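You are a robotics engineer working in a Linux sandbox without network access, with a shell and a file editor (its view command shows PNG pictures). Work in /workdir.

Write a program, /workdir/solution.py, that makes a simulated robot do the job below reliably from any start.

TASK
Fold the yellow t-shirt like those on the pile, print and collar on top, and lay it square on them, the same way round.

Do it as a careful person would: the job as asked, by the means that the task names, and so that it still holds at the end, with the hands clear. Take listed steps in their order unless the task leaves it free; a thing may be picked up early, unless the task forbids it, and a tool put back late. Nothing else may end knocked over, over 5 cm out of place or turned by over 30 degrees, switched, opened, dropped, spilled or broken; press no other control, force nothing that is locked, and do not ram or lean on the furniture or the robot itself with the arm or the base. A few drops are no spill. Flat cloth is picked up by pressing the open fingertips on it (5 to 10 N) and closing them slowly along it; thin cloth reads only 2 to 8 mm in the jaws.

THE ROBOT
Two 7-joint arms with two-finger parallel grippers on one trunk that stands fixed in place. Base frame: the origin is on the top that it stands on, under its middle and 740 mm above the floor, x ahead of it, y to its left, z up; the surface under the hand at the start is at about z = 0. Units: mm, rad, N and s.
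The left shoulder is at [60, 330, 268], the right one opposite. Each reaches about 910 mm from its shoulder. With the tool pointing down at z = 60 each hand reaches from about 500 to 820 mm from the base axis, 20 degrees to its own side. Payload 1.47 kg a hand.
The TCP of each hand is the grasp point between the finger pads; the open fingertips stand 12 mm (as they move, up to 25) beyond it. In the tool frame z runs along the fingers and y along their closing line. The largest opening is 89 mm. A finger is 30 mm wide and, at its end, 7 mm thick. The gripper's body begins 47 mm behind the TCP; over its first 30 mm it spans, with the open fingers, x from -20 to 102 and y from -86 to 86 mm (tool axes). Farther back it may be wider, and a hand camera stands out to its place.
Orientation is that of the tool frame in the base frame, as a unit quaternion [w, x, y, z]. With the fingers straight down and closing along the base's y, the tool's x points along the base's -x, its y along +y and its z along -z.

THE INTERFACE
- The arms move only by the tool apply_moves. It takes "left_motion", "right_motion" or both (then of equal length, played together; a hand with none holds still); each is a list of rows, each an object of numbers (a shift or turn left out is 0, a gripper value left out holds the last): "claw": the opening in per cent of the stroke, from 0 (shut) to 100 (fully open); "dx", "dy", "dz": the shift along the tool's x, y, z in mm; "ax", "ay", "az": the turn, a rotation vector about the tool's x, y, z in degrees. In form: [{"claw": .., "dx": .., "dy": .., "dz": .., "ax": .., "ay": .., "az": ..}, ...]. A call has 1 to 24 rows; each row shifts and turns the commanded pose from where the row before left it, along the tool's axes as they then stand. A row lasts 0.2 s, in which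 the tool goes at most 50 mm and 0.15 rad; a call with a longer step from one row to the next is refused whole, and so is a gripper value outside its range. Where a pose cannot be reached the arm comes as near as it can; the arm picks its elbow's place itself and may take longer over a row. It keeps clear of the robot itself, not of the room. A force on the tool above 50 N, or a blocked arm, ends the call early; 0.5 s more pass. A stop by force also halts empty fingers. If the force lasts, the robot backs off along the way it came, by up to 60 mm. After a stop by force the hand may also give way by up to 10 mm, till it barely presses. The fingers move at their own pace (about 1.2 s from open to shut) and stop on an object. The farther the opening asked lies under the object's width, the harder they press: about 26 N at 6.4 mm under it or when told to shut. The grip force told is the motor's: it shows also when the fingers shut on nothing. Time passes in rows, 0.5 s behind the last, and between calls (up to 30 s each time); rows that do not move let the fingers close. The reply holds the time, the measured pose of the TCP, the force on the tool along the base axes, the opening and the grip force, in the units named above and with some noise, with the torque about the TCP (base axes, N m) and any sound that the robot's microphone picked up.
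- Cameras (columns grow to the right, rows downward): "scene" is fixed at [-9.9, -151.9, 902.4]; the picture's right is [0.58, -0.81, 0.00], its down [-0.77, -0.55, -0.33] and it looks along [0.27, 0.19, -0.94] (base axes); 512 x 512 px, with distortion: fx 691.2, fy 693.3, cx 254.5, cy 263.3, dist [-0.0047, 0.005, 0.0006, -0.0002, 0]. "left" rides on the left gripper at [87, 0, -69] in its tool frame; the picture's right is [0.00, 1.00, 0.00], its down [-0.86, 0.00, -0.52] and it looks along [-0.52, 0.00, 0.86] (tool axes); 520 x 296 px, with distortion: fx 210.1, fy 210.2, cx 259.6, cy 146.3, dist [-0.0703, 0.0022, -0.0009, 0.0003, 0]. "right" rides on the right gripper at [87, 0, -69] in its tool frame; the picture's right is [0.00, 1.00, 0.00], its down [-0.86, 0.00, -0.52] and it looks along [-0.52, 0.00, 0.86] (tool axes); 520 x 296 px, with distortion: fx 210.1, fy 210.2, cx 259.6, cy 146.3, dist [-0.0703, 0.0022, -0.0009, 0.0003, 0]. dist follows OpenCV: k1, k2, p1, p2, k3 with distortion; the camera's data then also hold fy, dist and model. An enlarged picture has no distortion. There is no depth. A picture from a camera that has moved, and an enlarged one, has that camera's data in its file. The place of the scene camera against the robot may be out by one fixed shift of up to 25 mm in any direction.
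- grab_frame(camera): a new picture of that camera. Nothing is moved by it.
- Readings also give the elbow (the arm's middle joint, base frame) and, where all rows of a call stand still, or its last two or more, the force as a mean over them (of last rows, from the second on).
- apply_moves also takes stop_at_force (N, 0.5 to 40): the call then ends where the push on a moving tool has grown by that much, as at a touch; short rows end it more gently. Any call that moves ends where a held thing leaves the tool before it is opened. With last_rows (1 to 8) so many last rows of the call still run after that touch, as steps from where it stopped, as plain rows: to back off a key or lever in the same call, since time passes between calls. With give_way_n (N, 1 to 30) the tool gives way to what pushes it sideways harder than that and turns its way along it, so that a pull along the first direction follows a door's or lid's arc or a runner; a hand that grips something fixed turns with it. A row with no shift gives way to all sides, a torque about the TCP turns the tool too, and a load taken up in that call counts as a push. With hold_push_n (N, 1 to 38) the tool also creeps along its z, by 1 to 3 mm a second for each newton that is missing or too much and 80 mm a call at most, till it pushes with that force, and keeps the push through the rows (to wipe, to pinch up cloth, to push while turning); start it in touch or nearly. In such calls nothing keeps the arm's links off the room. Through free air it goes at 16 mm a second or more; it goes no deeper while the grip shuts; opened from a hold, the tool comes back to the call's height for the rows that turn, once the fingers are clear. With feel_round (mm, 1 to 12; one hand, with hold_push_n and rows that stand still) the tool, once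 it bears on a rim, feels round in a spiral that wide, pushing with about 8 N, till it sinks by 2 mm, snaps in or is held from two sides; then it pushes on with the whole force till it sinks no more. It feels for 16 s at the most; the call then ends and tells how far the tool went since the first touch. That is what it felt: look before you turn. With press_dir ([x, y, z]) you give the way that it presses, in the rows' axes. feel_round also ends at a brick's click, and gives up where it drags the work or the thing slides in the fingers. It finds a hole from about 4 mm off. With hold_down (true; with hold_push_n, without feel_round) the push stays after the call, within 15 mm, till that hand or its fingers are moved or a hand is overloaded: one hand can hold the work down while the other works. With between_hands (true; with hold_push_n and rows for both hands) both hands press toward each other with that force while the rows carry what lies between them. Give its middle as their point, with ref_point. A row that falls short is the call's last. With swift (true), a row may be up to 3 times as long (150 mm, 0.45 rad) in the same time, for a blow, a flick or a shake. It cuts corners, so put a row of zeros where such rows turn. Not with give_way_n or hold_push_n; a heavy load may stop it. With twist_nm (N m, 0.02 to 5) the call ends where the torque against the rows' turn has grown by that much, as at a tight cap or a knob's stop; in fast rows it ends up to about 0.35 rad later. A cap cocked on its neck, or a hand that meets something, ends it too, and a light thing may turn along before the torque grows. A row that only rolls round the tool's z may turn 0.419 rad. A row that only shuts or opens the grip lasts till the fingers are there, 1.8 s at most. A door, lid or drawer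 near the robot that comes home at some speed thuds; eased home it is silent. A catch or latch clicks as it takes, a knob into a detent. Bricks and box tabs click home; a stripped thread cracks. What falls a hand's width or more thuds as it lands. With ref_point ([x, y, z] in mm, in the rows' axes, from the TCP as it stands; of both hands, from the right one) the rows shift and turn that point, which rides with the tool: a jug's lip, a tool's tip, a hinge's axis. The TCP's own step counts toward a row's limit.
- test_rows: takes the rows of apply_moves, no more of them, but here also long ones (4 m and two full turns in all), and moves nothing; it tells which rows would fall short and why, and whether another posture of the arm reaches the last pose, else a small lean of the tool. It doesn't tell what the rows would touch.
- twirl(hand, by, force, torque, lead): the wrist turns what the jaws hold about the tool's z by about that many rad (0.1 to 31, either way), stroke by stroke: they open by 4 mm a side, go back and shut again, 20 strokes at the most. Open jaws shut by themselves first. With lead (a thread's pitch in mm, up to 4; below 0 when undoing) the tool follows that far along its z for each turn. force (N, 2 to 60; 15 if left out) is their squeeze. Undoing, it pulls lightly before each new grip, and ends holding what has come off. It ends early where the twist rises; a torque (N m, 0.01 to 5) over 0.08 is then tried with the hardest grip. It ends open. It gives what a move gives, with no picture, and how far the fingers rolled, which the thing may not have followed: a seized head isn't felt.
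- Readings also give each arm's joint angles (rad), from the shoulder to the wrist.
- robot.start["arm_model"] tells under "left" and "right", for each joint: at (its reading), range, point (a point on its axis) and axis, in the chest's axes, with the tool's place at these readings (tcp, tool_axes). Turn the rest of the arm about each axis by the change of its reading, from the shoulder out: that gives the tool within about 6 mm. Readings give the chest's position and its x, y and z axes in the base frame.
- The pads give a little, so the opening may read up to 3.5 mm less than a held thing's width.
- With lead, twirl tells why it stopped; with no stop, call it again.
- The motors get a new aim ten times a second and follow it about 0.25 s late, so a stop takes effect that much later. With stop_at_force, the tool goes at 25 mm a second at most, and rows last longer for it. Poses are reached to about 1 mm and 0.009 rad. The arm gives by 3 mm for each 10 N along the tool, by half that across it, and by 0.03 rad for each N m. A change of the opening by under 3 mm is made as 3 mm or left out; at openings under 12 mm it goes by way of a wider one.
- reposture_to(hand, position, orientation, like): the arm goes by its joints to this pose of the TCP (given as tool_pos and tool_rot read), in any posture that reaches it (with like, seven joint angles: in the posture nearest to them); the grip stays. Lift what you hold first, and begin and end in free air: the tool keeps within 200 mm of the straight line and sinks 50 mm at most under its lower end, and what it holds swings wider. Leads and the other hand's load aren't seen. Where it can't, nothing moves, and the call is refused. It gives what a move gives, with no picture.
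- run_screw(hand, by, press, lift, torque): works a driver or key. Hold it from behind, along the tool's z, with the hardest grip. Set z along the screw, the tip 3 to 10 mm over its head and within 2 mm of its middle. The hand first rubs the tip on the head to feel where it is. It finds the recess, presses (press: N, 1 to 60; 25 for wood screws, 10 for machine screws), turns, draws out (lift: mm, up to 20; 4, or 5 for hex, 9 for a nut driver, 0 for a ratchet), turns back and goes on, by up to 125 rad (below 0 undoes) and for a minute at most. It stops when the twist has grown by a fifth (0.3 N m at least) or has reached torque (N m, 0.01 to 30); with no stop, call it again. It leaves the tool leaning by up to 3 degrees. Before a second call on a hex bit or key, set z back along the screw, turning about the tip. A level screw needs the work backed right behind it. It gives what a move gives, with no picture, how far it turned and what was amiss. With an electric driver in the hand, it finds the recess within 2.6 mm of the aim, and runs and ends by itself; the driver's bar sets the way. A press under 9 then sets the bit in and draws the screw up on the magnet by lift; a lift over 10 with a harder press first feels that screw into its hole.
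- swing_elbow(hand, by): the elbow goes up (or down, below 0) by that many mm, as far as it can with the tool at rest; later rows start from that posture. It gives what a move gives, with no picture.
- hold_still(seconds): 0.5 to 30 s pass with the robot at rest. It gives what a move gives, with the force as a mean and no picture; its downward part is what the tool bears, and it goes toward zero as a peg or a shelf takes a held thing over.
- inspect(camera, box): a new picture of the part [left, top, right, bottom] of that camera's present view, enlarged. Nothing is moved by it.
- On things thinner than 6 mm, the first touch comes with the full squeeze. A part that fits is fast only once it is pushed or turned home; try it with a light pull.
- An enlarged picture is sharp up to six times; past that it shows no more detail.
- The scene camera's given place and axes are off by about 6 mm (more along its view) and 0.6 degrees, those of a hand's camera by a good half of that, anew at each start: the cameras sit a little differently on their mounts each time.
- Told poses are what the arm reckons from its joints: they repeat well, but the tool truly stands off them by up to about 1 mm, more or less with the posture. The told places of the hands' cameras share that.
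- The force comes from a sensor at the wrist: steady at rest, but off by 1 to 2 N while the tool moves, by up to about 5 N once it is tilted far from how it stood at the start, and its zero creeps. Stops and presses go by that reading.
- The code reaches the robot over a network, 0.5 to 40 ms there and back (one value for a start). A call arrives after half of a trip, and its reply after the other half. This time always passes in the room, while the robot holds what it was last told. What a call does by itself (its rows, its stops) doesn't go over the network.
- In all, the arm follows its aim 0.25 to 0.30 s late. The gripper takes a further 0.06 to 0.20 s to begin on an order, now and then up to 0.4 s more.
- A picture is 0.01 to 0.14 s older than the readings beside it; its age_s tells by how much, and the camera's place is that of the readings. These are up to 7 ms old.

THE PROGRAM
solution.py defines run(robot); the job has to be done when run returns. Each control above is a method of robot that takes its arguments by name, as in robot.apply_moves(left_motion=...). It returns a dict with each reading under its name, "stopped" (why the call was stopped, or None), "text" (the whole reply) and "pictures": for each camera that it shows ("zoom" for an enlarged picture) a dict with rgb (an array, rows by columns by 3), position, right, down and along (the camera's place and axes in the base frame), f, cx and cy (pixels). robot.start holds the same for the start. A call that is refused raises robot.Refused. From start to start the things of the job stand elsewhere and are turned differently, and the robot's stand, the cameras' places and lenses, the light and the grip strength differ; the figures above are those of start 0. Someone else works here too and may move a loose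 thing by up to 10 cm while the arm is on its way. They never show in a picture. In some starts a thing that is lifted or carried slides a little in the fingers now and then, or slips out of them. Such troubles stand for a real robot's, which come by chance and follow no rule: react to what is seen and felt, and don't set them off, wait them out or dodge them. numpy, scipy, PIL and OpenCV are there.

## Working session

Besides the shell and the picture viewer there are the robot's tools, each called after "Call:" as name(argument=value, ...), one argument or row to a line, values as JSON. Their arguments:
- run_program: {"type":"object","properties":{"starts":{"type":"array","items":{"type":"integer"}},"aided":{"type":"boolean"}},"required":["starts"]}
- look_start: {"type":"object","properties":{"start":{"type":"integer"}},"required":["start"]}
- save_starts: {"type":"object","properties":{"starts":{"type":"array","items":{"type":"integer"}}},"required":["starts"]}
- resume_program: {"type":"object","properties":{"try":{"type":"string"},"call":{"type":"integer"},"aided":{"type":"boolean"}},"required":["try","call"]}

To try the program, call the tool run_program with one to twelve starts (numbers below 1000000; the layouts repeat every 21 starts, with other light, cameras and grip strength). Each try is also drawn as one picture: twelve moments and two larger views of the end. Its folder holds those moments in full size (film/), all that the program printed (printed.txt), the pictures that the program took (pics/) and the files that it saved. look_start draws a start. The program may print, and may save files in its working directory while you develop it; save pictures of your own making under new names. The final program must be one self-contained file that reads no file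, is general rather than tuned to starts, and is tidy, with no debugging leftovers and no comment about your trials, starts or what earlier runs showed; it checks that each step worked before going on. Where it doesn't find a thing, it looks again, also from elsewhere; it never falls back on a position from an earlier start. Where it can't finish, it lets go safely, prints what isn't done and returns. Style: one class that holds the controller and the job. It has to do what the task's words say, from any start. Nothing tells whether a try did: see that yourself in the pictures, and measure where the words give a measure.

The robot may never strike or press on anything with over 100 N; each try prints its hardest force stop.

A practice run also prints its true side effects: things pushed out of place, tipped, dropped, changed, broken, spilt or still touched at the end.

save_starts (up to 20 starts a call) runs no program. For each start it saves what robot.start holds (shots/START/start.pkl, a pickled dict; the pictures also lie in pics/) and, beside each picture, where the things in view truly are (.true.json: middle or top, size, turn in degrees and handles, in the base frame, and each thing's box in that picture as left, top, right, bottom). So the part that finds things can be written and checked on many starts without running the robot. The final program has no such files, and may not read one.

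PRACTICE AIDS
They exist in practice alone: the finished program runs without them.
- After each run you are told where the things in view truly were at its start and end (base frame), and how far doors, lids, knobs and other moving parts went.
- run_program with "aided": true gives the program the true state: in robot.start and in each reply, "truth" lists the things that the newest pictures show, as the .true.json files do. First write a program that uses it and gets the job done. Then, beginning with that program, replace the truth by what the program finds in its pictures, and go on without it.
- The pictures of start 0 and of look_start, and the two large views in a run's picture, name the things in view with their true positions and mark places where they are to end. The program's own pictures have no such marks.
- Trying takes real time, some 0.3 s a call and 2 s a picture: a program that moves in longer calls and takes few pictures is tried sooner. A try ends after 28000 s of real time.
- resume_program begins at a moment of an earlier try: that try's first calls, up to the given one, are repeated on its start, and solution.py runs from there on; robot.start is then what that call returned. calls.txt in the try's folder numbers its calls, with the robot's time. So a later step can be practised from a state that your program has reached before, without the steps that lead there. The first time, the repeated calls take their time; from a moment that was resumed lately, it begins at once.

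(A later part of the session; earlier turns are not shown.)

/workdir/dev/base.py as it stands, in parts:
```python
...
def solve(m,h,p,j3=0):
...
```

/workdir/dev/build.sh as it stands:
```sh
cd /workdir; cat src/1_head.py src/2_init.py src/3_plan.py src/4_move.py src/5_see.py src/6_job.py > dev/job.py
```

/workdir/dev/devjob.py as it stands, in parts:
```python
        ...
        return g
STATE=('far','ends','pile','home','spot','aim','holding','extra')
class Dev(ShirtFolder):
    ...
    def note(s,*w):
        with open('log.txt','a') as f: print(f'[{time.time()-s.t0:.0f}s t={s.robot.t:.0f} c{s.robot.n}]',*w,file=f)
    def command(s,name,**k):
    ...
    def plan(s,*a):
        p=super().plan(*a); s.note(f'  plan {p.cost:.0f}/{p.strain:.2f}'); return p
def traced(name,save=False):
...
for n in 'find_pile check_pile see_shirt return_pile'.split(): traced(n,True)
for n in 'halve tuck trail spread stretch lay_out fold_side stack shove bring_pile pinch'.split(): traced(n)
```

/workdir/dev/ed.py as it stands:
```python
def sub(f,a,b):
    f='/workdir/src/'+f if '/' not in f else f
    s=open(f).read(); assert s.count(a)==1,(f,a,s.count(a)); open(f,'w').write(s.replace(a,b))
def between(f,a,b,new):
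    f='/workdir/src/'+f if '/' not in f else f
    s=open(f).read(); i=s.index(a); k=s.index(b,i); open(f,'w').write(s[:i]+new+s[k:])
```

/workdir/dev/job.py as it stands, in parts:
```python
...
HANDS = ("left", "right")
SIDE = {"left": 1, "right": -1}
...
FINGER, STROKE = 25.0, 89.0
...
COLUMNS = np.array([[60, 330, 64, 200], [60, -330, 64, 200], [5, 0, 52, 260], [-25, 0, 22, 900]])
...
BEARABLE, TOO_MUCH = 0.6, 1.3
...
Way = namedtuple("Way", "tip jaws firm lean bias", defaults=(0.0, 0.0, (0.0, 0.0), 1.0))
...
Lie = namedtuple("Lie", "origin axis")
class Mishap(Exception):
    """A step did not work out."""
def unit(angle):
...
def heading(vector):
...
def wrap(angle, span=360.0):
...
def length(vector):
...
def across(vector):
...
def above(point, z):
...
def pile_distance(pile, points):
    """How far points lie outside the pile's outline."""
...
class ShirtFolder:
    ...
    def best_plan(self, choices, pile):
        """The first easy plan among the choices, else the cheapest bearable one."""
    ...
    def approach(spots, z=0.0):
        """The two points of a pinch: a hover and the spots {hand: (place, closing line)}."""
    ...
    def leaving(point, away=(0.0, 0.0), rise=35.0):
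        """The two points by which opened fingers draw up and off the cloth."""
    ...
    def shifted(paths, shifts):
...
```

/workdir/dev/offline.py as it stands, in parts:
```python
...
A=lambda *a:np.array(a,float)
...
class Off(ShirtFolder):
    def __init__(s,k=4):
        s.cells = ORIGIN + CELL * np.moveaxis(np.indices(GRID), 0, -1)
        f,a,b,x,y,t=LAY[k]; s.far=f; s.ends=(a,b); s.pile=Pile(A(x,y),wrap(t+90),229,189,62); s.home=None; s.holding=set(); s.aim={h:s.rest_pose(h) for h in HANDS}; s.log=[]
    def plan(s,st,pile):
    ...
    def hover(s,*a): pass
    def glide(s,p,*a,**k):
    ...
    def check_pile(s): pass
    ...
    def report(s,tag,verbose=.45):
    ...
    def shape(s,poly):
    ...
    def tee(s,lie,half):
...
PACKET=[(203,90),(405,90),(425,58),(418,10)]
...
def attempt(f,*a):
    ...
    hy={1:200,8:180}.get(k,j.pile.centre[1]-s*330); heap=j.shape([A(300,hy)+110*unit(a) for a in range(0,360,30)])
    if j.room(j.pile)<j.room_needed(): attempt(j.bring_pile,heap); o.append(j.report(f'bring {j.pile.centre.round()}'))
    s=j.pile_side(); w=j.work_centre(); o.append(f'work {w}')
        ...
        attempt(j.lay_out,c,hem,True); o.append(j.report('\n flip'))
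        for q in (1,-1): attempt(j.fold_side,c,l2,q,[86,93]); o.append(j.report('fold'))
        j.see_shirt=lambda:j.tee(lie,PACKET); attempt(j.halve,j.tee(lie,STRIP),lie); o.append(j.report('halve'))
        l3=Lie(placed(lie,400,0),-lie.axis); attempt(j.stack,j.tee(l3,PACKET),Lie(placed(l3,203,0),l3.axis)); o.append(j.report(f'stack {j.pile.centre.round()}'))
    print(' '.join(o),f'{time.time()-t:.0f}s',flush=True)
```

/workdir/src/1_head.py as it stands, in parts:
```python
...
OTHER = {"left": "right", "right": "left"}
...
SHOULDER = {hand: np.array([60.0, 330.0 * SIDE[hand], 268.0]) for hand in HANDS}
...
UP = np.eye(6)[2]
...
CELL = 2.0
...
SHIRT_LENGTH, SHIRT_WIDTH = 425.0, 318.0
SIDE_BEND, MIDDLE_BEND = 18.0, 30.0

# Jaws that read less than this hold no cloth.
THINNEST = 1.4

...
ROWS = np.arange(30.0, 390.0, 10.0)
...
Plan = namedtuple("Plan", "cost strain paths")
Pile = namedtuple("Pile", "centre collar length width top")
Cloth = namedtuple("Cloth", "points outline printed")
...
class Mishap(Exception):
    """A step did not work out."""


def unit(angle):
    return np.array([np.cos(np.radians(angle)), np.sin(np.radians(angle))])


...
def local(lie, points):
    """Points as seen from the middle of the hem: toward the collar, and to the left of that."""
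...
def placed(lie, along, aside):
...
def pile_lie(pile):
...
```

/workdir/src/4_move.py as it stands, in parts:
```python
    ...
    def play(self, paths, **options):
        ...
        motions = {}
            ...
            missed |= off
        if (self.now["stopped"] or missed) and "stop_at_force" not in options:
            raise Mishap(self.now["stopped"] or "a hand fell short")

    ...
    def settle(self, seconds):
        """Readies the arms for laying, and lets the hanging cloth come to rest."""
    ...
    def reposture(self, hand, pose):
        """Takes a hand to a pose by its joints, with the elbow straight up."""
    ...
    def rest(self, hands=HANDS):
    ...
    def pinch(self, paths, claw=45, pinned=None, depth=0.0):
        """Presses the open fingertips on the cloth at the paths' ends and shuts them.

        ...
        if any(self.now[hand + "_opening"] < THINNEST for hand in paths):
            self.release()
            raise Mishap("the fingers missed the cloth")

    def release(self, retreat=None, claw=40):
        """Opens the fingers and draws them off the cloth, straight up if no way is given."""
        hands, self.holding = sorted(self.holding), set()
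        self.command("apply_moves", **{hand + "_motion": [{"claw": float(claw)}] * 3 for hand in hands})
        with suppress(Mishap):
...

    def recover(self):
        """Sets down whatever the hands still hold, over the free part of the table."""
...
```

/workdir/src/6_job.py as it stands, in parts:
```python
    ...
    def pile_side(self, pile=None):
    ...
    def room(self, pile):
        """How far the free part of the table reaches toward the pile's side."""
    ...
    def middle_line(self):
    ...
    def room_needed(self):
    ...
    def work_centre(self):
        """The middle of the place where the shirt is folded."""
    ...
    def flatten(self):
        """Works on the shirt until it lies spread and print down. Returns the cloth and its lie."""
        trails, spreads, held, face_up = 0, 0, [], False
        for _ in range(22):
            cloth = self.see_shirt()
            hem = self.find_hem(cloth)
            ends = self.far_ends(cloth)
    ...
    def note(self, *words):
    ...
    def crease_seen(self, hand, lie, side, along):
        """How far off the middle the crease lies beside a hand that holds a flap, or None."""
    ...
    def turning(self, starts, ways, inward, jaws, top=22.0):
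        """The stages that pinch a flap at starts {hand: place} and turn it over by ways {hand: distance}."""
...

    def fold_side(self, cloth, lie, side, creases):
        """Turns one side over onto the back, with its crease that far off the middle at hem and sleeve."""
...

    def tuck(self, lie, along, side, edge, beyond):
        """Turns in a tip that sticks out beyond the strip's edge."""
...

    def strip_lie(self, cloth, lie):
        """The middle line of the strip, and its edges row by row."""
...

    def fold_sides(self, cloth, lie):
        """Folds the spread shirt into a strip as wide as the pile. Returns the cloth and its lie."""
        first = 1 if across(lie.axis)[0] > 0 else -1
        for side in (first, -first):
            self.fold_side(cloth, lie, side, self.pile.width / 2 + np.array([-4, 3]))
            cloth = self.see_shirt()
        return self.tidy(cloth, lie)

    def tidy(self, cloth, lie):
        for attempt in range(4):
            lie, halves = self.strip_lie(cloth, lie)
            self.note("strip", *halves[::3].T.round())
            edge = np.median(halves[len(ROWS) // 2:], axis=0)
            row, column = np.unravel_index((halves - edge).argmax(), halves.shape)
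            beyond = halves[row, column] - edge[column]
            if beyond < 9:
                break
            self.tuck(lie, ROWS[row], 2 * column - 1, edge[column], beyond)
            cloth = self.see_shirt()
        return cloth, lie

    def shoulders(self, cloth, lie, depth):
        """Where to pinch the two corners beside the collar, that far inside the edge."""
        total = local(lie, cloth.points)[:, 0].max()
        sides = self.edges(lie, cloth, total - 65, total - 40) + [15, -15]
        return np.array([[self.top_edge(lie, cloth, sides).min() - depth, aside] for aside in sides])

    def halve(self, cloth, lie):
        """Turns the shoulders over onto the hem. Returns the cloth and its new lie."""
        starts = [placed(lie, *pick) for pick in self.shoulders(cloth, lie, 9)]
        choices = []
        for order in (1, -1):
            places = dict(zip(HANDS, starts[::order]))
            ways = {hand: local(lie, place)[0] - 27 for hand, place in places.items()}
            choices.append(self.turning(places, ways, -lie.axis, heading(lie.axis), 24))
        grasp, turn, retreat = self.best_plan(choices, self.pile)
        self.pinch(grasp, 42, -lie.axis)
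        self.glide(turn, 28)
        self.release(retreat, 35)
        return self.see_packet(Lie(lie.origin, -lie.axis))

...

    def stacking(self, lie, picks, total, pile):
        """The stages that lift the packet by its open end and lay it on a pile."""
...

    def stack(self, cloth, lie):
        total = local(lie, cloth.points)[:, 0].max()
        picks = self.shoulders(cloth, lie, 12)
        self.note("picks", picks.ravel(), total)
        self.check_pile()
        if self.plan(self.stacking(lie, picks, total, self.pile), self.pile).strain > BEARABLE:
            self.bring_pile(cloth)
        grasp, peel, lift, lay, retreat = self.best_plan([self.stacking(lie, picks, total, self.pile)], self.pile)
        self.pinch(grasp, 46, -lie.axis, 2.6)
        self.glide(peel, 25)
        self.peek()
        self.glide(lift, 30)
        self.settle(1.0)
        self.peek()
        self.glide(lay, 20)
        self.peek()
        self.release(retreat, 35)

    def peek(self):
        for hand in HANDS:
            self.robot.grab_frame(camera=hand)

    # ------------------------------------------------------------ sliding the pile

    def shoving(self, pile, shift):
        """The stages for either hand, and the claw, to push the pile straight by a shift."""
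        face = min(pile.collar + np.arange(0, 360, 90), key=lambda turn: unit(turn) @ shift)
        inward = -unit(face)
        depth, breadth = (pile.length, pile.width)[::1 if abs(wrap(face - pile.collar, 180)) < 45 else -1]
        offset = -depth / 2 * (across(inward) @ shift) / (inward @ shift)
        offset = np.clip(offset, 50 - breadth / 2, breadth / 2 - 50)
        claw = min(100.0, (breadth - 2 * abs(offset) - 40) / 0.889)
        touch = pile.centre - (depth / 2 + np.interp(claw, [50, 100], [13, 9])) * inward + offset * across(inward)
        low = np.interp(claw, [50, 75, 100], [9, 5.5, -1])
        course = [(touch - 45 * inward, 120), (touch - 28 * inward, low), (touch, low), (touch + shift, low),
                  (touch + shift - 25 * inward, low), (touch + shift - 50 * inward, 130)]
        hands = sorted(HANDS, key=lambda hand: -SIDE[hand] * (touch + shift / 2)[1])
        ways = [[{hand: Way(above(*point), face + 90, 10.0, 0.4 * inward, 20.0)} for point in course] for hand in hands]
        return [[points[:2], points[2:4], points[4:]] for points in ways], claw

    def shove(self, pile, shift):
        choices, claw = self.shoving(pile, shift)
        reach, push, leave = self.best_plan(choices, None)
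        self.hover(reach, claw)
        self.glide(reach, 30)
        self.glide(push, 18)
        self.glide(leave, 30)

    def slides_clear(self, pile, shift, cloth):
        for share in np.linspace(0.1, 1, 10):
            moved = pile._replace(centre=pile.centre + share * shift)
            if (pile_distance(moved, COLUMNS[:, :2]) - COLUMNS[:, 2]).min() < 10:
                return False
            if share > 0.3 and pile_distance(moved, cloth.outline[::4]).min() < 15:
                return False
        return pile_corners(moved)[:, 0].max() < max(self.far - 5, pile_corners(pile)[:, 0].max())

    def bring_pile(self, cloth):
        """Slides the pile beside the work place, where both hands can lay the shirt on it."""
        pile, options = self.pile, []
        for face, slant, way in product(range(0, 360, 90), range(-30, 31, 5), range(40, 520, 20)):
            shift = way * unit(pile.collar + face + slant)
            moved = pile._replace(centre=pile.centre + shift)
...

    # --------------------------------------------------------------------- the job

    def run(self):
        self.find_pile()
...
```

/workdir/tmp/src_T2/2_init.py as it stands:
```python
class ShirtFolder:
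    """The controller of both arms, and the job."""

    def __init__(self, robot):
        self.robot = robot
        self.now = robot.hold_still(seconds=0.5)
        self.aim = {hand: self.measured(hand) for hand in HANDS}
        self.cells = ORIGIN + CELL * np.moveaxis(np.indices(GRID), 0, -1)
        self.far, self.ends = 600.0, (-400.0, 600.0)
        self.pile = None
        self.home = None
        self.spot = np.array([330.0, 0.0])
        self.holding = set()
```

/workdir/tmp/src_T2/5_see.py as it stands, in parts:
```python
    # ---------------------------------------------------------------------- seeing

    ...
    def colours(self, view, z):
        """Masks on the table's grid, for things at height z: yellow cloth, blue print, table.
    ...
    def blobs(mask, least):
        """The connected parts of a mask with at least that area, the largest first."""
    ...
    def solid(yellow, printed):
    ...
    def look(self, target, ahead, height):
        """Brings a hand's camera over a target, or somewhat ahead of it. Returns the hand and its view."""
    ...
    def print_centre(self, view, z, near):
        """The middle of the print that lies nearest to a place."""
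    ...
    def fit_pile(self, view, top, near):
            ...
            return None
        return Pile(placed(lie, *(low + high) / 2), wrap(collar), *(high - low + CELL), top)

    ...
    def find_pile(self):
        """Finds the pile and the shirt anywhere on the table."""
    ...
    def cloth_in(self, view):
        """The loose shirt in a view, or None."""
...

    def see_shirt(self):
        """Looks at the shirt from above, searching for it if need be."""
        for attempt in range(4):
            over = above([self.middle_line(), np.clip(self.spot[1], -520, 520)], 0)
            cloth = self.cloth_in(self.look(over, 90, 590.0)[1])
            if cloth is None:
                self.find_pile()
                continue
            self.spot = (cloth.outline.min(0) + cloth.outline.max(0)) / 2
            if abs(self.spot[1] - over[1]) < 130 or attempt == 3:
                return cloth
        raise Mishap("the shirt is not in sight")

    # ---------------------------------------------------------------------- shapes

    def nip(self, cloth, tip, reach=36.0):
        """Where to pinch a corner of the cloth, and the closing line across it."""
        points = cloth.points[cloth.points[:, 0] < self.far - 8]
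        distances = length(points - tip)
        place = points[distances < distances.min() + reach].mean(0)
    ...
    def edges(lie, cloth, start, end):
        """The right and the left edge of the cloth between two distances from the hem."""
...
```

```bash
cd /workdir; cp -r src tmp/src_T1a; cat > tmp/e.py <<'E'
import sys; sys.path.insert(0,'dev')
from ed import *
between('6_job.py','    # ------------------------------------------------------------ sliding the pile','    # --------------------------------------------------------------------- the job','''    # ------------------------------------------------------------ sliding the pile

    @staticmethod
    def slanting(pile, shift):
        """The heading into the side of the pile that a shift needs pushed, and the shift's angle to it."""
        slant = wrap(heading(shift) - pile.collar, 90)
        return heading(shift) - slant, slant

    def shoving(self, pile, shift):
        """The stages for either hand, and the claw, to push the pile straight by a shift."""
        face, slant = self.slanting(pile, shift)
        inward = unit(face)
        depth, breadth = (pile.length, pile.width)[::1 if abs(wrap(face - pile.collar, 180)) < 45 else -1]
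        offset = np.clip(-depth / 2 * np.tan(np.radians(slant)), 50 - breadth / 2, breadth / 2 - 50)
        claw = min(100.0, (breadth - 2 * abs(offset) - 40) / STROKE * 100)
        touch = pile.centre - (depth / 2 + np.interp(claw, [50, 100], [13, 9])) * inward + offset * across(inward)
        low = np.interp(claw, [50, 75, 100], [9, 5.5, -1])
        course = [(touch - 45 * inward, 120), (touch - 28 * inward, low), (touch, low), (touch + shift, low),
                  (touch + shift - 25 * inward, low), (touch + shift - 50 * inward, 130)]
        hands = sorted(HANDS, key=lambda hand: -SIDE[hand] * (touch + shift / 2)[1])
        ways = [[{hand: Way(above(*point), face + 90, 10.0, 0.4 * inward, 20.0)} for point in course] for hand in hands]
        return [[points[:2], points[2:4], points[4:]] for points in ways], claw

    def shove(self, shift):
        """Pushes the pile by its lowest shirt with both open fingers, and sees where it went."""
        choices, claw = self.shoving(self.pile, shift)
        reach, push, leave = self.best_plan(choices, None)
        self.home = self.pile.centre if self.home is None else self.home
        self.hover(reach, claw)
        self.glide(reach, 30)
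        try:
            self.glide(push, 18, stop_at_force=25)
        finally:
            self.glide(self.shifted(leave, {hand: (self.aim[hand] - push[hand][-1])[:2] for hand in push}), 30)
        self.pile = self.pile._replace(centre=self.pile.centre + shift)
        self.check_pile()

    def can_shove(self, pile, shift, cloth=None):
        for share in np.linspace(0.1, 1, 10):
            moved = pile._replace(centre=pile.centre + share * shift)
            gaps = [(pile_distance(place, COLUMNS[:, :2]) - COLUMNS[:, 2]).min() for place in (moved, pile)]
            if gaps[0] < min(gaps[1], 8) or moved.centre[0] > max(self.far - 110, pile.centre[0]):
                return False
            if cloth and share > 0.3 and pile_distance(moved, cloth.outline[::4]).min() < 15:
                return False
        return any(self.plan(stages, None).strain < BEARABLE - 0.1 for stages in self.shoving(pile, shift)[0])

    def pushes(self, pile, shift):
        """The one or two straight pushes that shift the pile, or None."""
        routes = [[shift]]
        for face, first, second in product((0, 90), *[(0, -12, 12, -24, 24)] * 2):
            ways = np.array([unit(pile.collar + face + first), unit(pile.collar + face + 90 + second)])
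            routes.append([leg for leg in np.linalg.solve(ways.T, shift)[:, None] * ways if length(leg) > 12])
        slants = [np.array([self.slanting(pile, leg)[1] for leg in route]) for route in routes]
        for index in np.argsort([np.sum(1 + (slant / 20) ** 4) for slant in slants]):
            route = routes[index]
            if route and abs(slants[index]).max() < 31 and all(
                    self.can_shove(pile._replace(centre=pile.centre + sum(route[:step])), leg)
                    for step, leg in reversed(list(enumerate(route)))):
                return route
        return None

    def can_stack(self, pile):
        side = self.pile_side(pile)
        lie = Lie(np.array([self.middle_line(), side * (self.room_needed() - pile.length)]), np.array([0.0, -side]))
        picks = np.array([[pile.length - 35, -76], [pile.length - 35, 76]])
        return self.plan(self.stacking(lie, picks, pile.length, pile), pile).strain < BEARABLE - 0.2

    def bring_pile(self, cloth):
        """Slides the pile beside the work place, where both hands can lay the shirt on it."""
        pile, options = self.pile, []
        for face, slant, way in product(range(0, 360, 90), range(-30, 31, 5), range(40, 520, 20)):
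            shift = way * unit(pile.collar + face + slant)
            moved = pile._replace(centre=pile.centre + shift)
            ideal = [min(360.0, self.far - 135), 320 * self.pile_side(moved)]
            if self.room(moved) >= self.room_needed() + 10 and length(moved.centre - ideal) < 170:
                options.append((length(moved.centre - ideal) / 50 + way / 300 + (slant / 20) ** 4, moved))
        tried = []
        for _, moved in sorted(options, key=lambda option: option[0]):
            shift = moved.centre - pile.centre
            if any(length(shift - other) < 25 for other in tried):
                continue
            tried.append(shift)
            if self.can_shove(pile, shift, cloth) and self.can_stack(moved) and self.pushes(moved, -shift):
                return self.shove(shift)
        raise Mishap("there is no place for the pile within reach of both hands")

    def return_pile(self):
        """Slides the pile back to where it stood."""
        for _ in range(5):
            if self.home is None or length(self.home - self.pile.centre) < 20:
                return
            route = self.pushes(self.pile, self.home - self.pile.centre)
            if route is None:
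                break
            self.shove(route[0])
        if length(self.home - self.pile.centre) > 40:
            raise Mishap("the pile is not back in its place")

''')
sub('/workdir/dev/offline.py',"o.append(j.report(f'stack {j.pile.centre.round()}'))","o.append(j.report(f'stack {j.pile.centre.round()}'))\n        if j.home is not None: o.append(f'back {j.pushes(j.pile,j.home-j.pile.centre)}'); attempt(j.return_pile); j.log=[]")
E
python3 tmp/e.py; bash dev/build.sh; (timeout 550 python3 dev/offline.py 1 2 5 6 8 > tmp/o1.txt 2>&1 &  timeout 550 python3 dev/offline.py 9 10 13 19 20 > tmp/o2.txt 2>&1; wait); cat tmp/o1.txt tmp/o2.txt | sed -E 's/(([0-9]+\/[0-9.]+,){4})([0-9]+\/[0-9.]+,)+/\1../g' | cut -c1-420
```

```text
MISHAP there is no place for the pile within reach of both hands
MISHAP the arms cannot reach
MISHAP the arms cannot reach
MISHAP the arms cannot reach
MISHAP there is no place for the pile within reach of both hands
== 1 bring [204. -80.]:443/29.38,131/1.54,206/4.27,128/1.54,..128/1.54
   left strain 1.54 at [ 65   0   6 -13  12   0] q [-1.47  0.03 -0.    2.67 -0.39  0.55 -0.88] short 0 rear -18 front 192
   work [360.   301.89] trail:5/0.25,2/0.00 trail:0/0.00 trail:0/0.00 spread:0/0.00 spread2:2/0.04 spread2:0/0.00 lay:2437/76.93
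   left strain 0.06 at [215 296 191 142 -24  12] q [-0.19 -0.64 -0.    2.62 -0.01  1.62 -2.72] short 0 rear -131 front 386
   right strain 76.93 at [504 502  30  60 -48   0] q [ 1.08  1.55  0.    0.4  -0.08  0.35  0.09] short 51 rear -18 front 510
   gap 28 [43, 8, 8] [215 378 106 138 -24  12] [504 378 106  71 -33  -9]
   lay:18/0.27 
 flip:2460/76.93,2073/82.31
   left strain 0.06 at [215 296 191 142 -24  12] q [-0.19 -0.64 -0.    2.62 -0.01  1.62 -2.72] short 0 rear -131 front 386
   right strain 76.93 at [504 502  30  60 -48   0] q [ 1.08  1.55  0.    0.4  -0.08  0.35  0.09] short 51 rear -18 front 510
   gap 15 [7, 0, 7] [504 498  33 -45   0   0] [213 498  33  76 -32  10]
   fold:4/0.04 fold:3/0.05 halve:1529/60.69,89/2.46
   left strain 0.00 at [435 163 103   0   0 -12] q [-0.33 -0.09 -0.    2.48 -0.31  0.71 -0.1 ] short 0 rear -18 front 546
   right strain 2.46 at [285 516  24  39 -36  20] q [ 1.32  1.47  0.    0.51 -0.09  0.46  0.57] short 0 rear -18 front 344
   gap 24 [4, 11, 15] [435 135  51   0   0  -6] [285 135  51   0 -12   0]
   stack [204. -80.]:3688/280.16,443/29.38,131/1.54,206/4.27,..128/1.54
   left strain 1.54 at [ 65   0   6 -13  12   0] q [-1.47  0.03 -0.    2.67 -0.39  0.55 -0.88] short 0 rear -18 front 192
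   19s
== 2 work [360.   0.] trail:2/0.00 trail:0/0.00 trail:0/0.00 spread:3/0.25 spread2:2/0.10 spread2:2/0.09 lay:9/0.07 lay:9/0.07 
 flip:10/0.03 fold:3/0.03 fold:5/0.04 halve:21/0.47,9/0.02 stack [287. 303.]:77/2.45,0/0.01,20/0.07,50/0.67,..20/0.11 back [array([-66.15, 230.7 ])] 18s
== 5 bring [411. 338.]:49/1.33,12/0.18,18/0.05,18/0.42,..12/0.18 work [360.   -63.74] trail:0/0.00 trail:1/0.01 trail:0/0.00 spread:1/0.00 spread2:1/0.00 spread2:2/0.00 lay:9/0.06 lay:7/0.06 
 flip:11/0.08,15/0.17 fold:9/0.23 fold:5/0.01 halve:17/0.15,9/0.01 stack [411. 338.]:19/0.08,19/0.08 back [array([-88.06, -79.29])] 18s
== 6 work [360.   0.] trail:2/0.03 trail:0/0.00 trail:0/0.00 spread:3/0.25 spread2:2/0.10 spread2:2/0.09 lay:9/0.07 lay:9/0.07 
 flip:10/0.03 fold:3/0.03 fold:5/0.04 halve:21/0.47,9/0.02 stack [391. 382.]:499/13.04,15/0.43,19/0.05,5/0.00,..19/0.04 back [array([-172.64,  166.72])] 16s
== 8 bring [ 362. -342.]:1/0.04,20/0.40,0/0.01,1/0.04 work [360.    57.44] trail:2/0.01 trail:0/0.00 trail:1/0.01 spread:1/0.00 spread2:2/0.01 spread2:1/0.00 lay:9/0.05 lay:7/0.05 
 flip:10/0.01,15/0.17 fold:5/0.02 fold:7/0.11 halve:12/0.02,12/0.49 stack [ 362. -342.]:17/0.26,17/0.26 back [array([-103.28,  194.25])] 18s
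== 9 work [360.   0.] trail:4/0.10 trail:0/0.00 trail:0/0.00 spread:3/0.25 spread2:2/0.10 spread2:2/0.09 lay:9/0.07 lay:9/0.07 
 flip:10/0.03 fold:3/0.03 fold:5/0.04 halve:21/0.47,9/0.02 stack [318. 373.]:9130/189.76,0/0.00,21/0.05,931/89.10,..20/0.09 back [array([106.84, 209.68]), array([-134.73,  109.1 ])] 142s
== 10 bring [356. 316.]:0/0.00,14/0.05,2/0.07,0/0.00 work [360.   -60.72] trail:2/0.00 trail:1/0.00 trail:0/0.00 spread:1/0.00 spread2:1/0.00 spread2:2/0.01 lay:9/0.06 lay:7/0.06 
 flip:11/0.06,15/0.15 fold:8/0.15 fold:5/0.01 halve:25/0.07,10/0.01 stack [356. 316.]:14/0.03,14/0.03 back [array([ -78.84, -205.39])] 17s
== 13 work [330.   0.] trail:3/0.08 trail:0/0.00 trail:0/0.00 spread:0/0.00 spread2:0/0.00 spread2:0/0.00 lay:9/0.07 lay:8/0.07 
 flip:10/0.00,15/0.34 fold:5/0.06 fold:6/0.02 halve:27/1.17,9/0.24 stack [285. 328.]:7151/623.85,0/0.00,18/0.05,96/4.01,..19/0.07 back [array([ 33.81, 275.37]), array([-105.8 ,   36.43])] 26s
== 19 bring [287. 339.]:0/0.00,18/0.08,0/0.00,0/0.00 work [277.   -32.55] trail:0/0.00 trail:0/0.00 trail:1/0.04 spread:1/0.04 spread2:0/0.00 spread2:1/0.00 lay:9/0.02 lay:8/0.02 
 flip:19/0.13,29/0.82 fold:24/0.53
   right strain 0.53 at [ 125 -232    0   75   24    0] q [ 1.11 -0.36  0.    3.08 -0.11  0.83 -0.11] short 0 rear -26 front 205
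   left strain 0.44 at [95 95  0 75  0  0] q [-1.42 -0.29 -0.    3.07  0.    0.37 -2.73] short 0 rear -18 front 160
   gap 93 [9, 8, 8] [113  95  36  90 -12  12] [ 137 -232   24   90   24   24]
   fold:6/0.01 halve:27/0.19,12/0.18 stack [287. 339.]:20/0.09,20/0.09 back [array([ -8.32, -59.19])] 16s
== 20 bring [286. 347.]:0/0.00,20/0.05,122/4.95,251/1.53,..0/0.00 work [360.  -36.4] trail:2/0.03 trail:1/0.00 trail:0/0.00 spread:1/0.00 spread2:1/0.00 spread2:2/0.05 lay:9/0.04 lay:7/0.03 
 flip:11/0.07,14/0.17 fold:6/0.09 fold:5/0.02 halve:22/0.15,9/0.03 stack [286. 347.]:20/0.03,20/0.03 back [array([  63.23, -236.  ]), array([-85.9 , -23.02])] 19s
```

```bash
cd /workdir; cat > tmp/e.py <<'E'
import sys; sys.path.insert(0,'dev')
from ed import *
sub('1_head.py','THINNEST = 1.4','THINNEST = 1.2')
sub('1_head.py','Pile = namedtuple("Pile", "centre collar length width top")','Pile = namedtuple("Pile", "centre collar length width top mark", defaults=((0.0, 0.0),))')
sub('1_head.py','''    """A step did not work out."""
''','''    """A step did not work out."""


class Miss(Mishap):
    """The fingers shut beside the cloth, which lies much as before."""
''')
sub('2_init.py','''        self.holding = set()
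''','''        self.holding = set()
        self.stacked = False
''')
sub('4_move.py','''        if (self.now["stopped"] or missed) and''','''        if any(self.now[hand + "_opening"] < THINNEST for hand in self.holding):
            raise Mishap("the cloth slipped out")
        if (self.now["stopped"] or missed) and''')
sub('4_move.py','raise Mishap("the fingers missed the cloth")','raise Miss("the fingers missed the cloth")')
sub('4_move.py','''    def release(self, retreat=None, claw=40):
        """Opens the fingers and draws them off the cloth, straight up if no way is given."""
        hands, self.holding = sorted(self.holding), set()
''','''    def release(self, retreat=None, claw=40, keep=()):
        """Opens the fingers and draws them off the cloth, straight up if no way is given."""
        hands, self.holding = sorted(self.holding - set(keep)), set(keep)
''')
between('4_move.py','    def recover(self):','    # ---------------------------------------------------------------------- seeing' if 0 else '        self.release()\n\n' if 0 else '    def recover(self):','')
s=open('/workdir/src/4_move.py').read()
s=s[:s.index('    def recover(self):')]+'''    def set_down(self, goal):
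        """Lets the shirt hang from one hand, carries it to a place and lowers it in a heap."""
        hand = max(self.holding, key=lambda hand: self.now[hand + "_opening"])
        if len(self.holding) > 1:
            self.release(keep=[hand])
        self.rest([OTHER[hand]])
        start = np.array([min(390.0, self.far - 130), self.aim[hand][1]])
        points = [{hand: Way(above(*point), bias=0.4)} for point in ((start, 520), (goal, 520), (goal, 70))]
        carry, retreat = self.best_plan([[points, self.leaving(points[-1])]], self.pile)
        self.glide({hand: [self.aim[hand] + max(200 - self.aim[hand][2], 0) * UP]})
        self.reposture(hand, carry[hand][0])
        self.glide(carry)
        self.release(retreat)
        self.spot, self.stacked = goal, False

    def recover(self):
        """Lets go of whatever the hands still hold, low over the free part of the table."""
        tips = np.array([self.aim[hand][:3] for hand in self.holding if self.now[hand + "_opening"] >= THINNEST])
        with suppress(Mishap):
            if len(tips) and (tips[:, 2].max() > 150 or self.stacked):
                self.set_down(self.work_centre())
        if self.holding:
            self.release()

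'''
open('/workdir/src/4_move.py','w').write(s)

sub('5_see.py','''        return Pile(placed(lie, *(low + high) / 2), wrap(collar), *(high - low + CELL), top)''',
'''        middle = (low + high) / 2
        return Pile(placed(lie, *middle), wrap(collar), *(high - low + CELL), top, local(lie, mark) - middle)''')
between('5_see.py','    def see_shirt(self):','    # ---------------------------------------------------------------------- shapes','''    def see_shirt(self):
        """Looks at the shirt from above, searching for it if need be, and sees that the pile is in its place."""
        for attempt in range(5):
            over = above([self.middle_line(), np.clip(self.spot[1], -520, 520)], 0)
            view = self.look(over, 90, 590.0)[1]
            expected = placed(pile_lie(self.pile), *self.pile.mark)
            mark = self.print_centre(view, self.pile.top, expected)
            if not attempt and mark is not None and 40 < length(mark - expected) < 130:
                self.check_pile()
            cloth = self.cloth_in(view)
            if cloth is None:
                self.find_pile()
                continue
            self.spot = (cloth.outline.min(0) + cloth.outline.max(0)) / 2
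            if abs(self.spot[1] - over[1]) < 130 or attempt > 2:
                return cloth
        raise Mishap("the shirt is not in sight")

''')

sub('6_job.py','''        for _ in range(22):
            cloth = self.see_shirt()
''','''        for _ in range(22):
            cloth = self.make_room()
''')
between('6_job.py','    def fold_side(self','    def tuck(self','''    def flap(self, cloth, lie, side):
        """Where a hand is to pinch each part of one side that is not yet turned over, and its crease."""
        points = local(lie, cloth.outline[cloth.outline[:, 0] < self.far - 4]) * [1, side]
        corner = [0, (self.edges(lie, cloth, 30, 60) * side).max()]
        sleeve = points[points[:, 0] > 220]
        sleeve = sleeve[(sleeve @ [0.4, 0.92]).argmax()]
        return {hand: (self.nip(cloth, placed(lie, along, side * aside), 34)[0], self.pile.width / 2 + wider)
                for hand, (along, aside), wider in zip(HANDS[::-self.pile_side()], (corner, sleeve), (-1, 4))
                if aside > self.pile.width / 2 + 40}

    def fold_side(self, flap, lie, side):
        """Turns one side over onto the back, and draws it on until its crease lies right."""
        inward = -side * across(lie.axis)
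        starts = {hand: place - 6 * inward for hand, (place, _) in flap.items()}
        picks = {hand: local(lie, start + 17 * inward) * [1, side] for hand, start in starts.items()}
        ways = {hand: max(2 * (picks[hand][1] - crease) - SIDE_BEND - 20, 35) + 17 for hand, (_, crease) in flap.items()}
        grasp, turn, retreat = self.best_plan([self.turning(starts, ways, inward, heading(inward))], self.pile)
        self.pinch(grasp, 40, inward)
        self.glide(turn, 25)
        shifts = {}
        for hand, (_, crease) in flap.items():
            seen = self.crease_seen(hand, lie, side, np.clip(picks[hand][0] + 20, 50, 350))
            shifts[hand] = inward * (20 if seen is None else np.clip(2 * (seen - crease), -10, 60))
            self.note("crease", hand, picks[hand], seen, crease)
        self.glide(self.shifted({hand: path[-1:] for hand, path in turn.items()}, shifts), 15)
        self.release(self.shifted(retreat, shifts), 35)

''')
between('6_job.py','    def fold_sides(self','    def stacking(self','''    def fold_sides(self, cloth, lie):
        """Folds the spread shirt into a strip as wide as the pile. Returns the cloth and its lie."""
        first = 1 if across(lie.axis)[0] > 0 else -1
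        for side in (first, -first):
            for _ in range(3):
                flap = self.flap(cloth, lie, side)
                if not flap:
                    break
                with suppress(Miss):
                    self.fold_side(flap, lie, side)
                cloth = self.see_shirt()
        return self.tidy(cloth, lie)

    def tidy(self, cloth, lie):
        """Turns in what sticks out of the strip, and checks its shape."""
        for attempt in range(4):
            lie, halves = self.strip_lie(cloth, lie)
            self.note("strip", *halves[::3].T.round())
            edge = np.median(halves[len(ROWS) // 2:], axis=0)
            row, column = np.unravel_index((halves - edge).argmax(), halves.shape)
            beyond = halves[row, column] - edge[column]
            if beyond < 10 or attempt == 3:
                break
            with suppress(Miss):
                self.tuck(lie, ROWS[row], 2 * column - 1, edge[column], beyond)
            cloth = self.see_shirt()
        widths = np.percentile(halves.sum(1), [25, 90]) - self.pile.width
        total = local(lie, cloth.points)[:, 0].max()
        self.note("strip widths", widths, "length", total, "neck", self.neck(cloth, lie))
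        if widths[0] < -24 or widths[1] > 24 or abs(total - SHIRT_LENGTH) > 25 or abs(self.neck(cloth, lie)) > 20:
            raise Mishap("the sides did not fold evenly")
        return cloth, lie

    def neck(self, cloth, lie):
        """How far aside the middle between the collar's two corners lies."""
        points = local(lie, cloth.points)
        corners = []
        for side in (-1, 1):
            heights = points @ [1, 0.15 * side] - 100 * (side * points[:, 1] < 10)
            corners.append(points[heights > heights.max() - 4, 1].mean())
        return np.mean(corners)

    def halve(self, cloth, lie):
        """Turns the shoulders over onto the hem."""
        neck = self.neck(cloth, lie)
        low, high = self.edges(lie, cloth, SHIRT_LENGTH - 70, SHIRT_LENGTH - 45)
        asides = neck + np.array([-1, 1]) * np.clip(min(high - neck, neck - low) - 10, 62, 70)
        alongs = self.top_edge(lie, cloth, asides) - 8
        starts = [placed(lie, *pick) for pick in zip(alongs, asides)]
        ways = 2 * alongs - alongs.mean() - 24
        self.note("halve", alongs, asides)
        choices = [self.turning(dict(zip(HANDS, starts[::order])), dict(zip(HANDS, ways[::order])),
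                                -lie.axis, heading(lie.axis), 24) for order in (1, -1)]
        grasp, turn, retreat = self.best_plan(choices, self.pile)
        self.pinch(grasp, 36)
        self.glide(turn, 28)
        self.release(retreat, 35)
        self.spot = placed(lie, SHIRT_LENGTH / 4, 0)

    def packet_lie(self, cloth, lie):
        """The middle line of the halved shirt, from the fold toward the collar; checks its shape."""
        for _ in range(2):
            start, end = np.percentile(local(lie, cloth.points)[:, 0], [0.5, 99.9])
            if abs(end - start - self.pile.length) > 40:
                raise Mishap("the halved shirt has the wrong length")
            rows = np.arange(start + 20, end - 40, 10)
            sides = np.array([self.edges(lie, cloth, row - 5, row + 5) for row in rows])
            slope, middle = np.polyfit(rows - rows.mean(), sides.mean(1), 1)
            asides = middle + np.arange(-65, 66, 10)
            tilt, fold = np.polyfit(asides - middle, -self.top_edge(Lie(lie.origin, -lie.axis), cloth, -asides), 1)
            axis = unit(heading(lie.axis) + np.degrees(slope - tilt) / 2)
            lie = Lie(placed(lie, rows.mean(), middle) - (rows.mean() - fold) * axis, axis)
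        size = np.array([end - start, np.percentile(np.diff(sides), 80)]) - [self.pile.length, self.pile.width]
        mark = local(lie, cloth.printed).mean(0) if len(cloth.printed) * CELL ** 2 > 3000 else None
        self.note("packet", size, "crooked", np.degrees(slope + tilt), "print", mark, "neck", self.neck(cloth, lie))
        if mark is None or abs(mark[1]) > 20 or not ((size > [-16, -16]) & (size < [28, 26])).all():
            raise Mishap("the halved shirt is not neat")
        return lie

''')
between('6_job.py','    def stack(self, cloth, lie):','    def peek(self):','''    def stack(self, cloth, lie):
        """Takes the packet through all its layers beside the collar, and lays it on the pile."""
        total = local(lie, cloth.points)[:, 0].max()
        asides = self.edges(lie, cloth, total - 65, total - 40) + [15, -15]
        picks = np.array([[self.top_edge(lie, cloth, asides).min() - 12, aside] for aside in asides])
        self.note("picks", picks.ravel(), total, self.top_edge(lie, cloth, asides))
        grasp, peel, lift, lay, retreat = self.best_plan([self.stacking(lie, picks, total, self.pile)], self.pile)
        self.pinch(grasp, 46, -lie.axis, 2.6)
        self.glide(peel, 25)
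        self.stacked = True
        self.glide(lift, 30)
        self.settle(1.0)
        self.glide(lay, 20)
        self.peek()
        self.release(retreat, 35)

    def lies_square(self):
        """Whether the shirt lies on the pile with its print in place and nothing sticking out."""
        pile, lie = self.pile, pile_lie(self.pile)
        view = self.look(above(pile.centre, pile.top), 0, 470.0)[1]
        mark = self.print_centre(view, pile.top + 28, pile.centre)
        if mark is None:
            return False
        mask = self.blobs(self.solid(*self.colours(view, pile.top + 20)[:2]), 0)[0]
        points = local(lie, self.cells[mask])
        beyond = np.array([-points.min(0), points.max(0)]) - [pile.length / 2, pile.width / 2]
        off = local(lie, mark) - pile.mark
        self.note("square", beyond.ravel(), "print off", off)
        return (beyond < [22, 18]).all() and (abs(off) < [28, 16]).all()

    def take_away(self, places, z, goal):
        """Pinches the shirt at the first of some places that gives a hold, and sets it down elsewhere."""
        for place in places:
            hands = sorted(HANDS, key=lambda hand: length(SHOULDER[hand][:2] - (place + goal) / 2))
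            choices = [[self.approach({hand: (place, jaws)}, z)] for hand in hands for jaws in (90, 0)]
            with suppress(Mishap):
                self.pinch(self.best_plan(choices, None)[0], 50)
                self.set_down(goal)
                break
        self.recover()
        self.stacked = False

''')
between('6_job.py','    def can_stack(self','    def return_pile(self','''    def can_stack(self, pile):
        side = self.pile_side(pile)
        lie = Lie(np.array([self.middle_line(), side * (self.room_needed() - pile.length)]), np.array([0.0, -side]))
        picks = np.array([[pile.length - 30, -76], [pile.length - 30, 76]])
        return self.plan(self.stacking(lie, picks, pile.length, pile), pile).strain < BEARABLE - 0.1

    def pile_shift(self, cloth):
        """A push that brings the pile beside the work place, within reach of both hands, or None."""
        pile, options = self.pile, []
        for face, slant, way in product(range(0, 360, 90), range(-30, 31, 5), range(40, 520, 20)):
            shift = way * unit(pile.collar + face + slant)
            moved = pile._replace(centre=pile.centre + shift)
            ideal = [min(360.0, self.far - 135), 320 * self.pile_side(moved)]
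            if self.room(moved) >= self.room_needed() + 10 and length(moved.centre - ideal) < 170:
                options.append((length(moved.centre - ideal) / 50 + way / 300 + (slant / 20) ** 4, moved))
        tried = []
        for _, moved in sorted(options, key=lambda option: option[0]):
            shift = moved.centre - pile.centre
            if any(length(shift - other) < 25 for other in tried):
                continue
            tried.append(shift)
            if self.can_shove(pile, shift, cloth) and self.can_stack(moved) and self.pushes(moved, -shift):
                return shift
        return None

    def make_room(self):
        """Slides the pile off the work place if it stands there. Returns the cloth as it then lies."""
        for _ in range(4):
            cloth = self.see_shirt()
            if self.room(self.pile) >= self.room_needed() - 10:
                return cloth
            shift = self.pile_shift(cloth)
            if shift is not None:
                self.shove(shift)
            else:
                aside = np.sign(self.pile.centre[1] - self.spot[1])
                self.take_away([self.spot], 0.0, np.array([self.middle_line(), self.pile.centre[1] + 330 * aside]))
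        raise Mishap("there is no room to fold")

    def bring_pile(self, cloth):
        """Sees where the pile is, and slides it nearer if both hands cannot reach it."""
        self.check_pile()
        for _ in range(3):
            if self.can_stack(self.pile):
                return
            shift = self.pile_shift(cloth)
            if shift is None:
                return
            self.shove(shift)

''')
sub('6_job.py','''        hands = sorted(HANDS, key=lambda hand: -SIDE[hand] * (touch + shift / 2)[1])
''','''        reaches = {hand: length(np.array([touch, touch + shift]) - SHOULDER[hand][:2]).max() for hand in HANDS}
        hands = [hand for hand in sorted(HANDS, key=reaches.get) if reaches[hand] < 820]
''')
s=open('/workdir/src/6_job.py').read()
s=s[:s.index('    def run(self):')]+'''    def fold(self):
        """Folds the shirt from however it lies. Returns the packet and its lie."""
        cloth, lie = self.fold_sides(*self.flatten())
        for _ in range(3):
            with suppress(Miss):
                self.halve(cloth, lie)
                break
            cloth = self.see_shirt()
        cloth = self.see_shirt()
        return cloth, self.packet_lie(cloth, Lie(lie.origin, -lie.axis))

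    def fold_and_stack(self):
        """One go at the whole job. Raises Mishap unless the shirt ends square on the pile."""
        if self.stacked:
            places = [placed(pile_lie(self.pile), along, 0) for along in (40, -50, 0)]
            self.take_away(places, self.pile.top + 12, self.work_centre())
        cloth, lie = self.fold()
        self.bring_pile(cloth)
        for _ in range(3):
            with suppress(Miss):
                self.stack(cloth, lie)
                break
            cloth = self.see_shirt()
            lie = self.packet_lie(cloth, lie)
        if not (self.stacked and self.lies_square()):
            raise Mishap("the shirt does not lie square on the pile")

    def run(self):
        undone = []
        for _ in range(ROUNDS):
            try:
                if self.pile is None:
                    self.find_pile()
                self.fold_and_stack()
                undone = []
                break
            except Mishap as mishap:
                undone = [mishap]
                self.note("MISHAP", mishap)
                with suppress(Mishap):
                    self.recover()
        for step in (self.return_pile, self.rest):
            try:
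                step()
            except Mishap as mishap:
                undone.append(mishap)
        print("Not done: " + "; ".join(map(str, undone)) if undone else "The shirt lies folded on the pile.")


def run(robot):
    ShirtFolder(robot).run()
'''
open('/workdir/src/6_job.py','w').write(s)
sub('1_head.py','# Jaws that read less','''# How often the job is begun anew before it is given up.
ROUNDS = 4

# Jaws that read less''')
sub('/workdir/dev/devjob.py',"'holding','extra')","'holding','extra','stacked')")
sub('/workdir/dev/devjob.py',"for n in 'halve tuck trail spread stretch lay_out fold_side stack shove bring_pile pinch'.split()","for n in 'halve tuck trail spread stretch lay_out fold_side stack shove bring_pile pinch take_away set_down'.split()")
sub('/workdir/dev/devjob.py',"s.note(f'  plan {p.cost:.0f}/{p.strain:.2f}'); return p","s.plans=getattr(s,'plans',[])+[f'{p.cost:.0f}/{p.strain:.2f}']; return p")
sub('/workdir/dev/devjob.py',"        with open('log.txt','a') as f: print(","        if getattr(s,'plans',0): w=w+('plans',*s.plans[-4:]); s.plans=[]\n        with open('log.txt','a') as f: print(")
o='/workdir/dev/offline.py'
sub(o,"s.home=None;","s.home=None; s.stacked=False;")
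sub(o,"if j.room(j.pile)<j.room_needed(): attempt(j.bring_pile,heap);","""j.heap=heap; j.spot=A(300,hy); j.see_shirt=lambda:j.heap
    def ta(pl,z,g): j.heap=j.shape([g+110*unit(a) for a in range(0,360,30)]); j.spot=g; o.append(f'aside {g}')
    j.take_away=ta
    if j.room(j.pile)<j.room_needed(): attempt(j.make_room);""")
sub(o,"attempt(j.fold_side,c,l2,q,[86,93])","attempt(j.fold_side,j.flap(c,l2,q),l2,q)")
sub(o,"attempt(j.stack,j.tee(l3,PACKET)","j.bring_pile(j.tee(l3,PACKET)); attempt(j.stack,j.tee(l3,PACKET)")
sub(o,"229,189,62)","213,180,53)")
E
python3 tmp/e.py; bash dev/build.sh; (timeout 550 python3 dev/offline.py 0 1 2 5 6 8 12 16 > tmp/o1.txt 2>&1 &  timeout 550 python3 dev/offline.py 9 10 13 15 19 20 > tmp/o2.txt 2>&1; wait); cat tmp/o1.txt tmp/o2.txt | sed -E 's/(([0-9]+\/[0-9.]+,){2})([0-9]+\/[0-9.]+,)+/\1../g; s/trail.*spread2:[^ ]* //' | cut -c1-320
```

```text
== 0 work [360.  -0.] lay:9/0.07 lay:9/0.07 
 flip:10/0.03 fold:5/0.04 fold:3/0.03 halve:13/0.04,11/0.14 stack [ 265. -425.]:24/0.34,23/0.54 8s
MISHAP there is no room to fold
MISHAP the arms cannot reach
MISHAP the arms cannot reach
MISHAP the arms cannot reach
MISHAP the arms cannot reach
== 1 aside [ 360. -410.] aside [360. 250.] aside [ 360. -410.] aside [360. 250.] bring [204. -80.]:508/37.17,115/1.28,..91/4.64 work [360.   295.59] lay:1907/62.11
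   left strain 0.02 at [215 323 157 135 -24  12] q [-0.16 -0.62 -0.    2.71  0.07  1.51 -2.58] short 0 rear -129 front 382
   right strain 62.11 at [504 496  30  60 -48   0] q [ 1.08  1.56  0.    0.4  -0.07  0.35  0.08] short 46 rear -18 front 512
   gap 35 [36, 8, 7] [215 258 225 135 -24  12] [504 258 225  30 -12  12]
   lay:13/0.10 
 flip:1929/62.11,1663/67.74
   left strain 0.22 at [215 301 180 -44  24  -8] q [-0.3  -0.67 -0.    2.67  0.07  1.58  0.45] short 0 rear -137 front 370
   right strain 62.11 at [504 496  30  60 -48   0] q [ 1.08  1.56  0.    0.4  -0.07  0.35  0.08] short 46 rear -18 front 512
   gap 15 [7, 0, 7] [504 492  33 -45   0   0] [213 492  33  76 -32  10]
   fold:3/0.00 fold:2/0.00 halve:1231/49.31,78/1.73
   left strain 0.00 at [430 221 140   0   0 -12] q [-0.17 -0.23 -0.    2.49 -0.27  0.86  0.  ] short 0 rear -34 front 541
   right strain 1.73 at [290 528  24  60 -48  12] q [1.31 1.47 0.   0.61 0.06 0.2  0.12] short 1 rear -18 front 338
   gap 25 [16, 11, 15] [430 404 112   0   0 -12] [290 404 112   5 -16  14]
   stack [204. -80.]:18/0.58,508/37.17,..1044/36.89
   left strain 0.02 at [262 163 277 -18   0   0] q [-0.69 -0.76 -0.    2.46 -0.    1.44 -0.36] short 0 rear -128 front 369
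   right strain 0.58 at [  99 -133  206  -81   12  -18] q [ 0.88 -1.03  0.    2.81  0.36  1.47  2.22] short 1 rear -143 front 241
   gap 27 [4, 8, 7] [267 261  36  10  12   4] [452 261  36 -20   8   4]
   47s
MISHAP the arms cannot reach
== 2 work [360.   0.] lay:9/0.07 lay:9/0.07 
 flip:10/0.03 fold:3/0.03 fold:5/0.04 halve:17/0.11,10/0.03 stack [221. 534.]:46/0.30,71/2.26 15s
== 5 bring [299. 328.]:0/0.00,24/0.07,..0/0.00 work [360.   -65.52] lay:9/0.06 lay:7/0.06 
 flip:10/0.01,15/0.17 fold:10/0.30 fold:5/0.04 halve:83/6.28,10/0.02 stack [299. 328.]:24/0.07,32/0.08 back [array([ 27.36, -75.18])] 19s
== 6 work [360.   0.] lay:9/0.07 lay:9/0.07 
 flip:10/0.03 fold:3/0.03 fold:5/0.04 halve:17/0.11,10/0.03 stack [391. 382.]:407/10.45,17/0.49,..19/0.07 back [array([-172.64,  166.72])] 18s
== 8 bring [ 353. -325.]:1/0.03,13/0.08,..1/0.03 work [360.    67.37] lay:9/0.06 lay:7/0.06 
 flip:10/0.01,15/0.17 fold:5/0.04 fold:10/0.30 halve:19/0.13,15/0.15 stack [ 353. -325.]:13/0.08,16/0.03 back [array([-93.89, 176.59])] 18s
== 12 work [360.  -0.] lay:9/0.07 lay:9/0.07 
 flip:10/0.03 fold:5/0.04 fold:3/0.03 halve:13/0.04,11/0.14 stack [ 283. -376.]:20/0.56,240/9.52,..14/0.04 back [array([  7.6 , -39.12])] 22s
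== 16 work [360.   0.] lay:9/0.07 lay:9/0.07 
 flip:10/0.03 fold:3/0.03 fold:5/0.04 halve:17/0.11,10/0.03 stack [268. 455.]:26/0.04,28/0.13 14s
== 9 work [360.   0.] lay:9/0.07 lay:9/0.07 
 flip:10/0.03 fold:3/0.03 fold:5/0.04 halve:17/0.11,10/0.03 stack [356. 318.]:8659/180.65,0/0.00,..15/0.07 back [array([ 80.3 , 299.69]), array([-146.29,   74.54])] 134s
== 10 bring [356. 316.]:0/0.00,14/0.02,..0/0.00 work [360.   -54.78] lay:8/0.05 lay:8/0.06 
 flip:10/0.05,15/0.17 fold:7/0.11 fold:5/0.02 halve:30/0.91,9/0.03 stack [356. 316.]:14/0.02,15/0.06 back [array([ -78.84, -205.39])] 18s
== 13 work [330.   0.] lay:9/0.07 lay:8/0.07 
 flip:10/0.00,15/0.34 fold:5/0.06 fold:6/0.02 halve:17/0.10,9/0.03 stack [289. 309.]:1157/40.84,0/0.00,..18/0.05 back [array([ 38.94, 317.11]), array([-115.42,   14.17])] 21s
== 15 work [277.   0.] lay:10/0.07 lay:8/0.07 
 flip:11/0.01,19/0.48 fold:11/0.14 fold:6/0.02 halve:20/0.12,13/0.20 stack [290. 512.]:25/0.07,26/0.07 15s
== 19 bring [293. 338.]:0/0.01,17/0.08,..0/0.01 work [277.   -28.38] lay:9/0.02 lay:8/0.02 
 flip:19/0.30,27/0.77 fold:23/0.46
   right strain 0.46 at [ 125 -228    0   75   24    0] q [ 1.12 -0.34  0.    3.07 -0.1   0.83 -0.1 ] short 0 rear -24 front 205
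   left strain 0.42 at [ 95  99   0 -75  12   0] q [-1.4  -0.15 -0.    2.88 -0.03  0.62 -0.06] short 0 rear -18 front 165
   gap 63 [0, 15, 15] [ 95  99 110 -90  12 -12] [ 125 -228  110   90   24   12]
   fold:6/0.02 halve:26/0.16,22/0.34 stack [293. 338.]:17/0.08,19/0.03 back [array([ -8.22, -58.51])] 17s
== 20 bring [263. 328.]:0/0.00,24/0.19,..0/0.00 work [360. -49.] lay:8/0.04 lay:7/0.04 
 flip:10/0.02 fold:7/0.12 fold:5/0.02 halve:30/0.91,9/0.01 stack [263. 328.]:24/0.19,24/0.08 back [array([   0., -240.])] 16s
```

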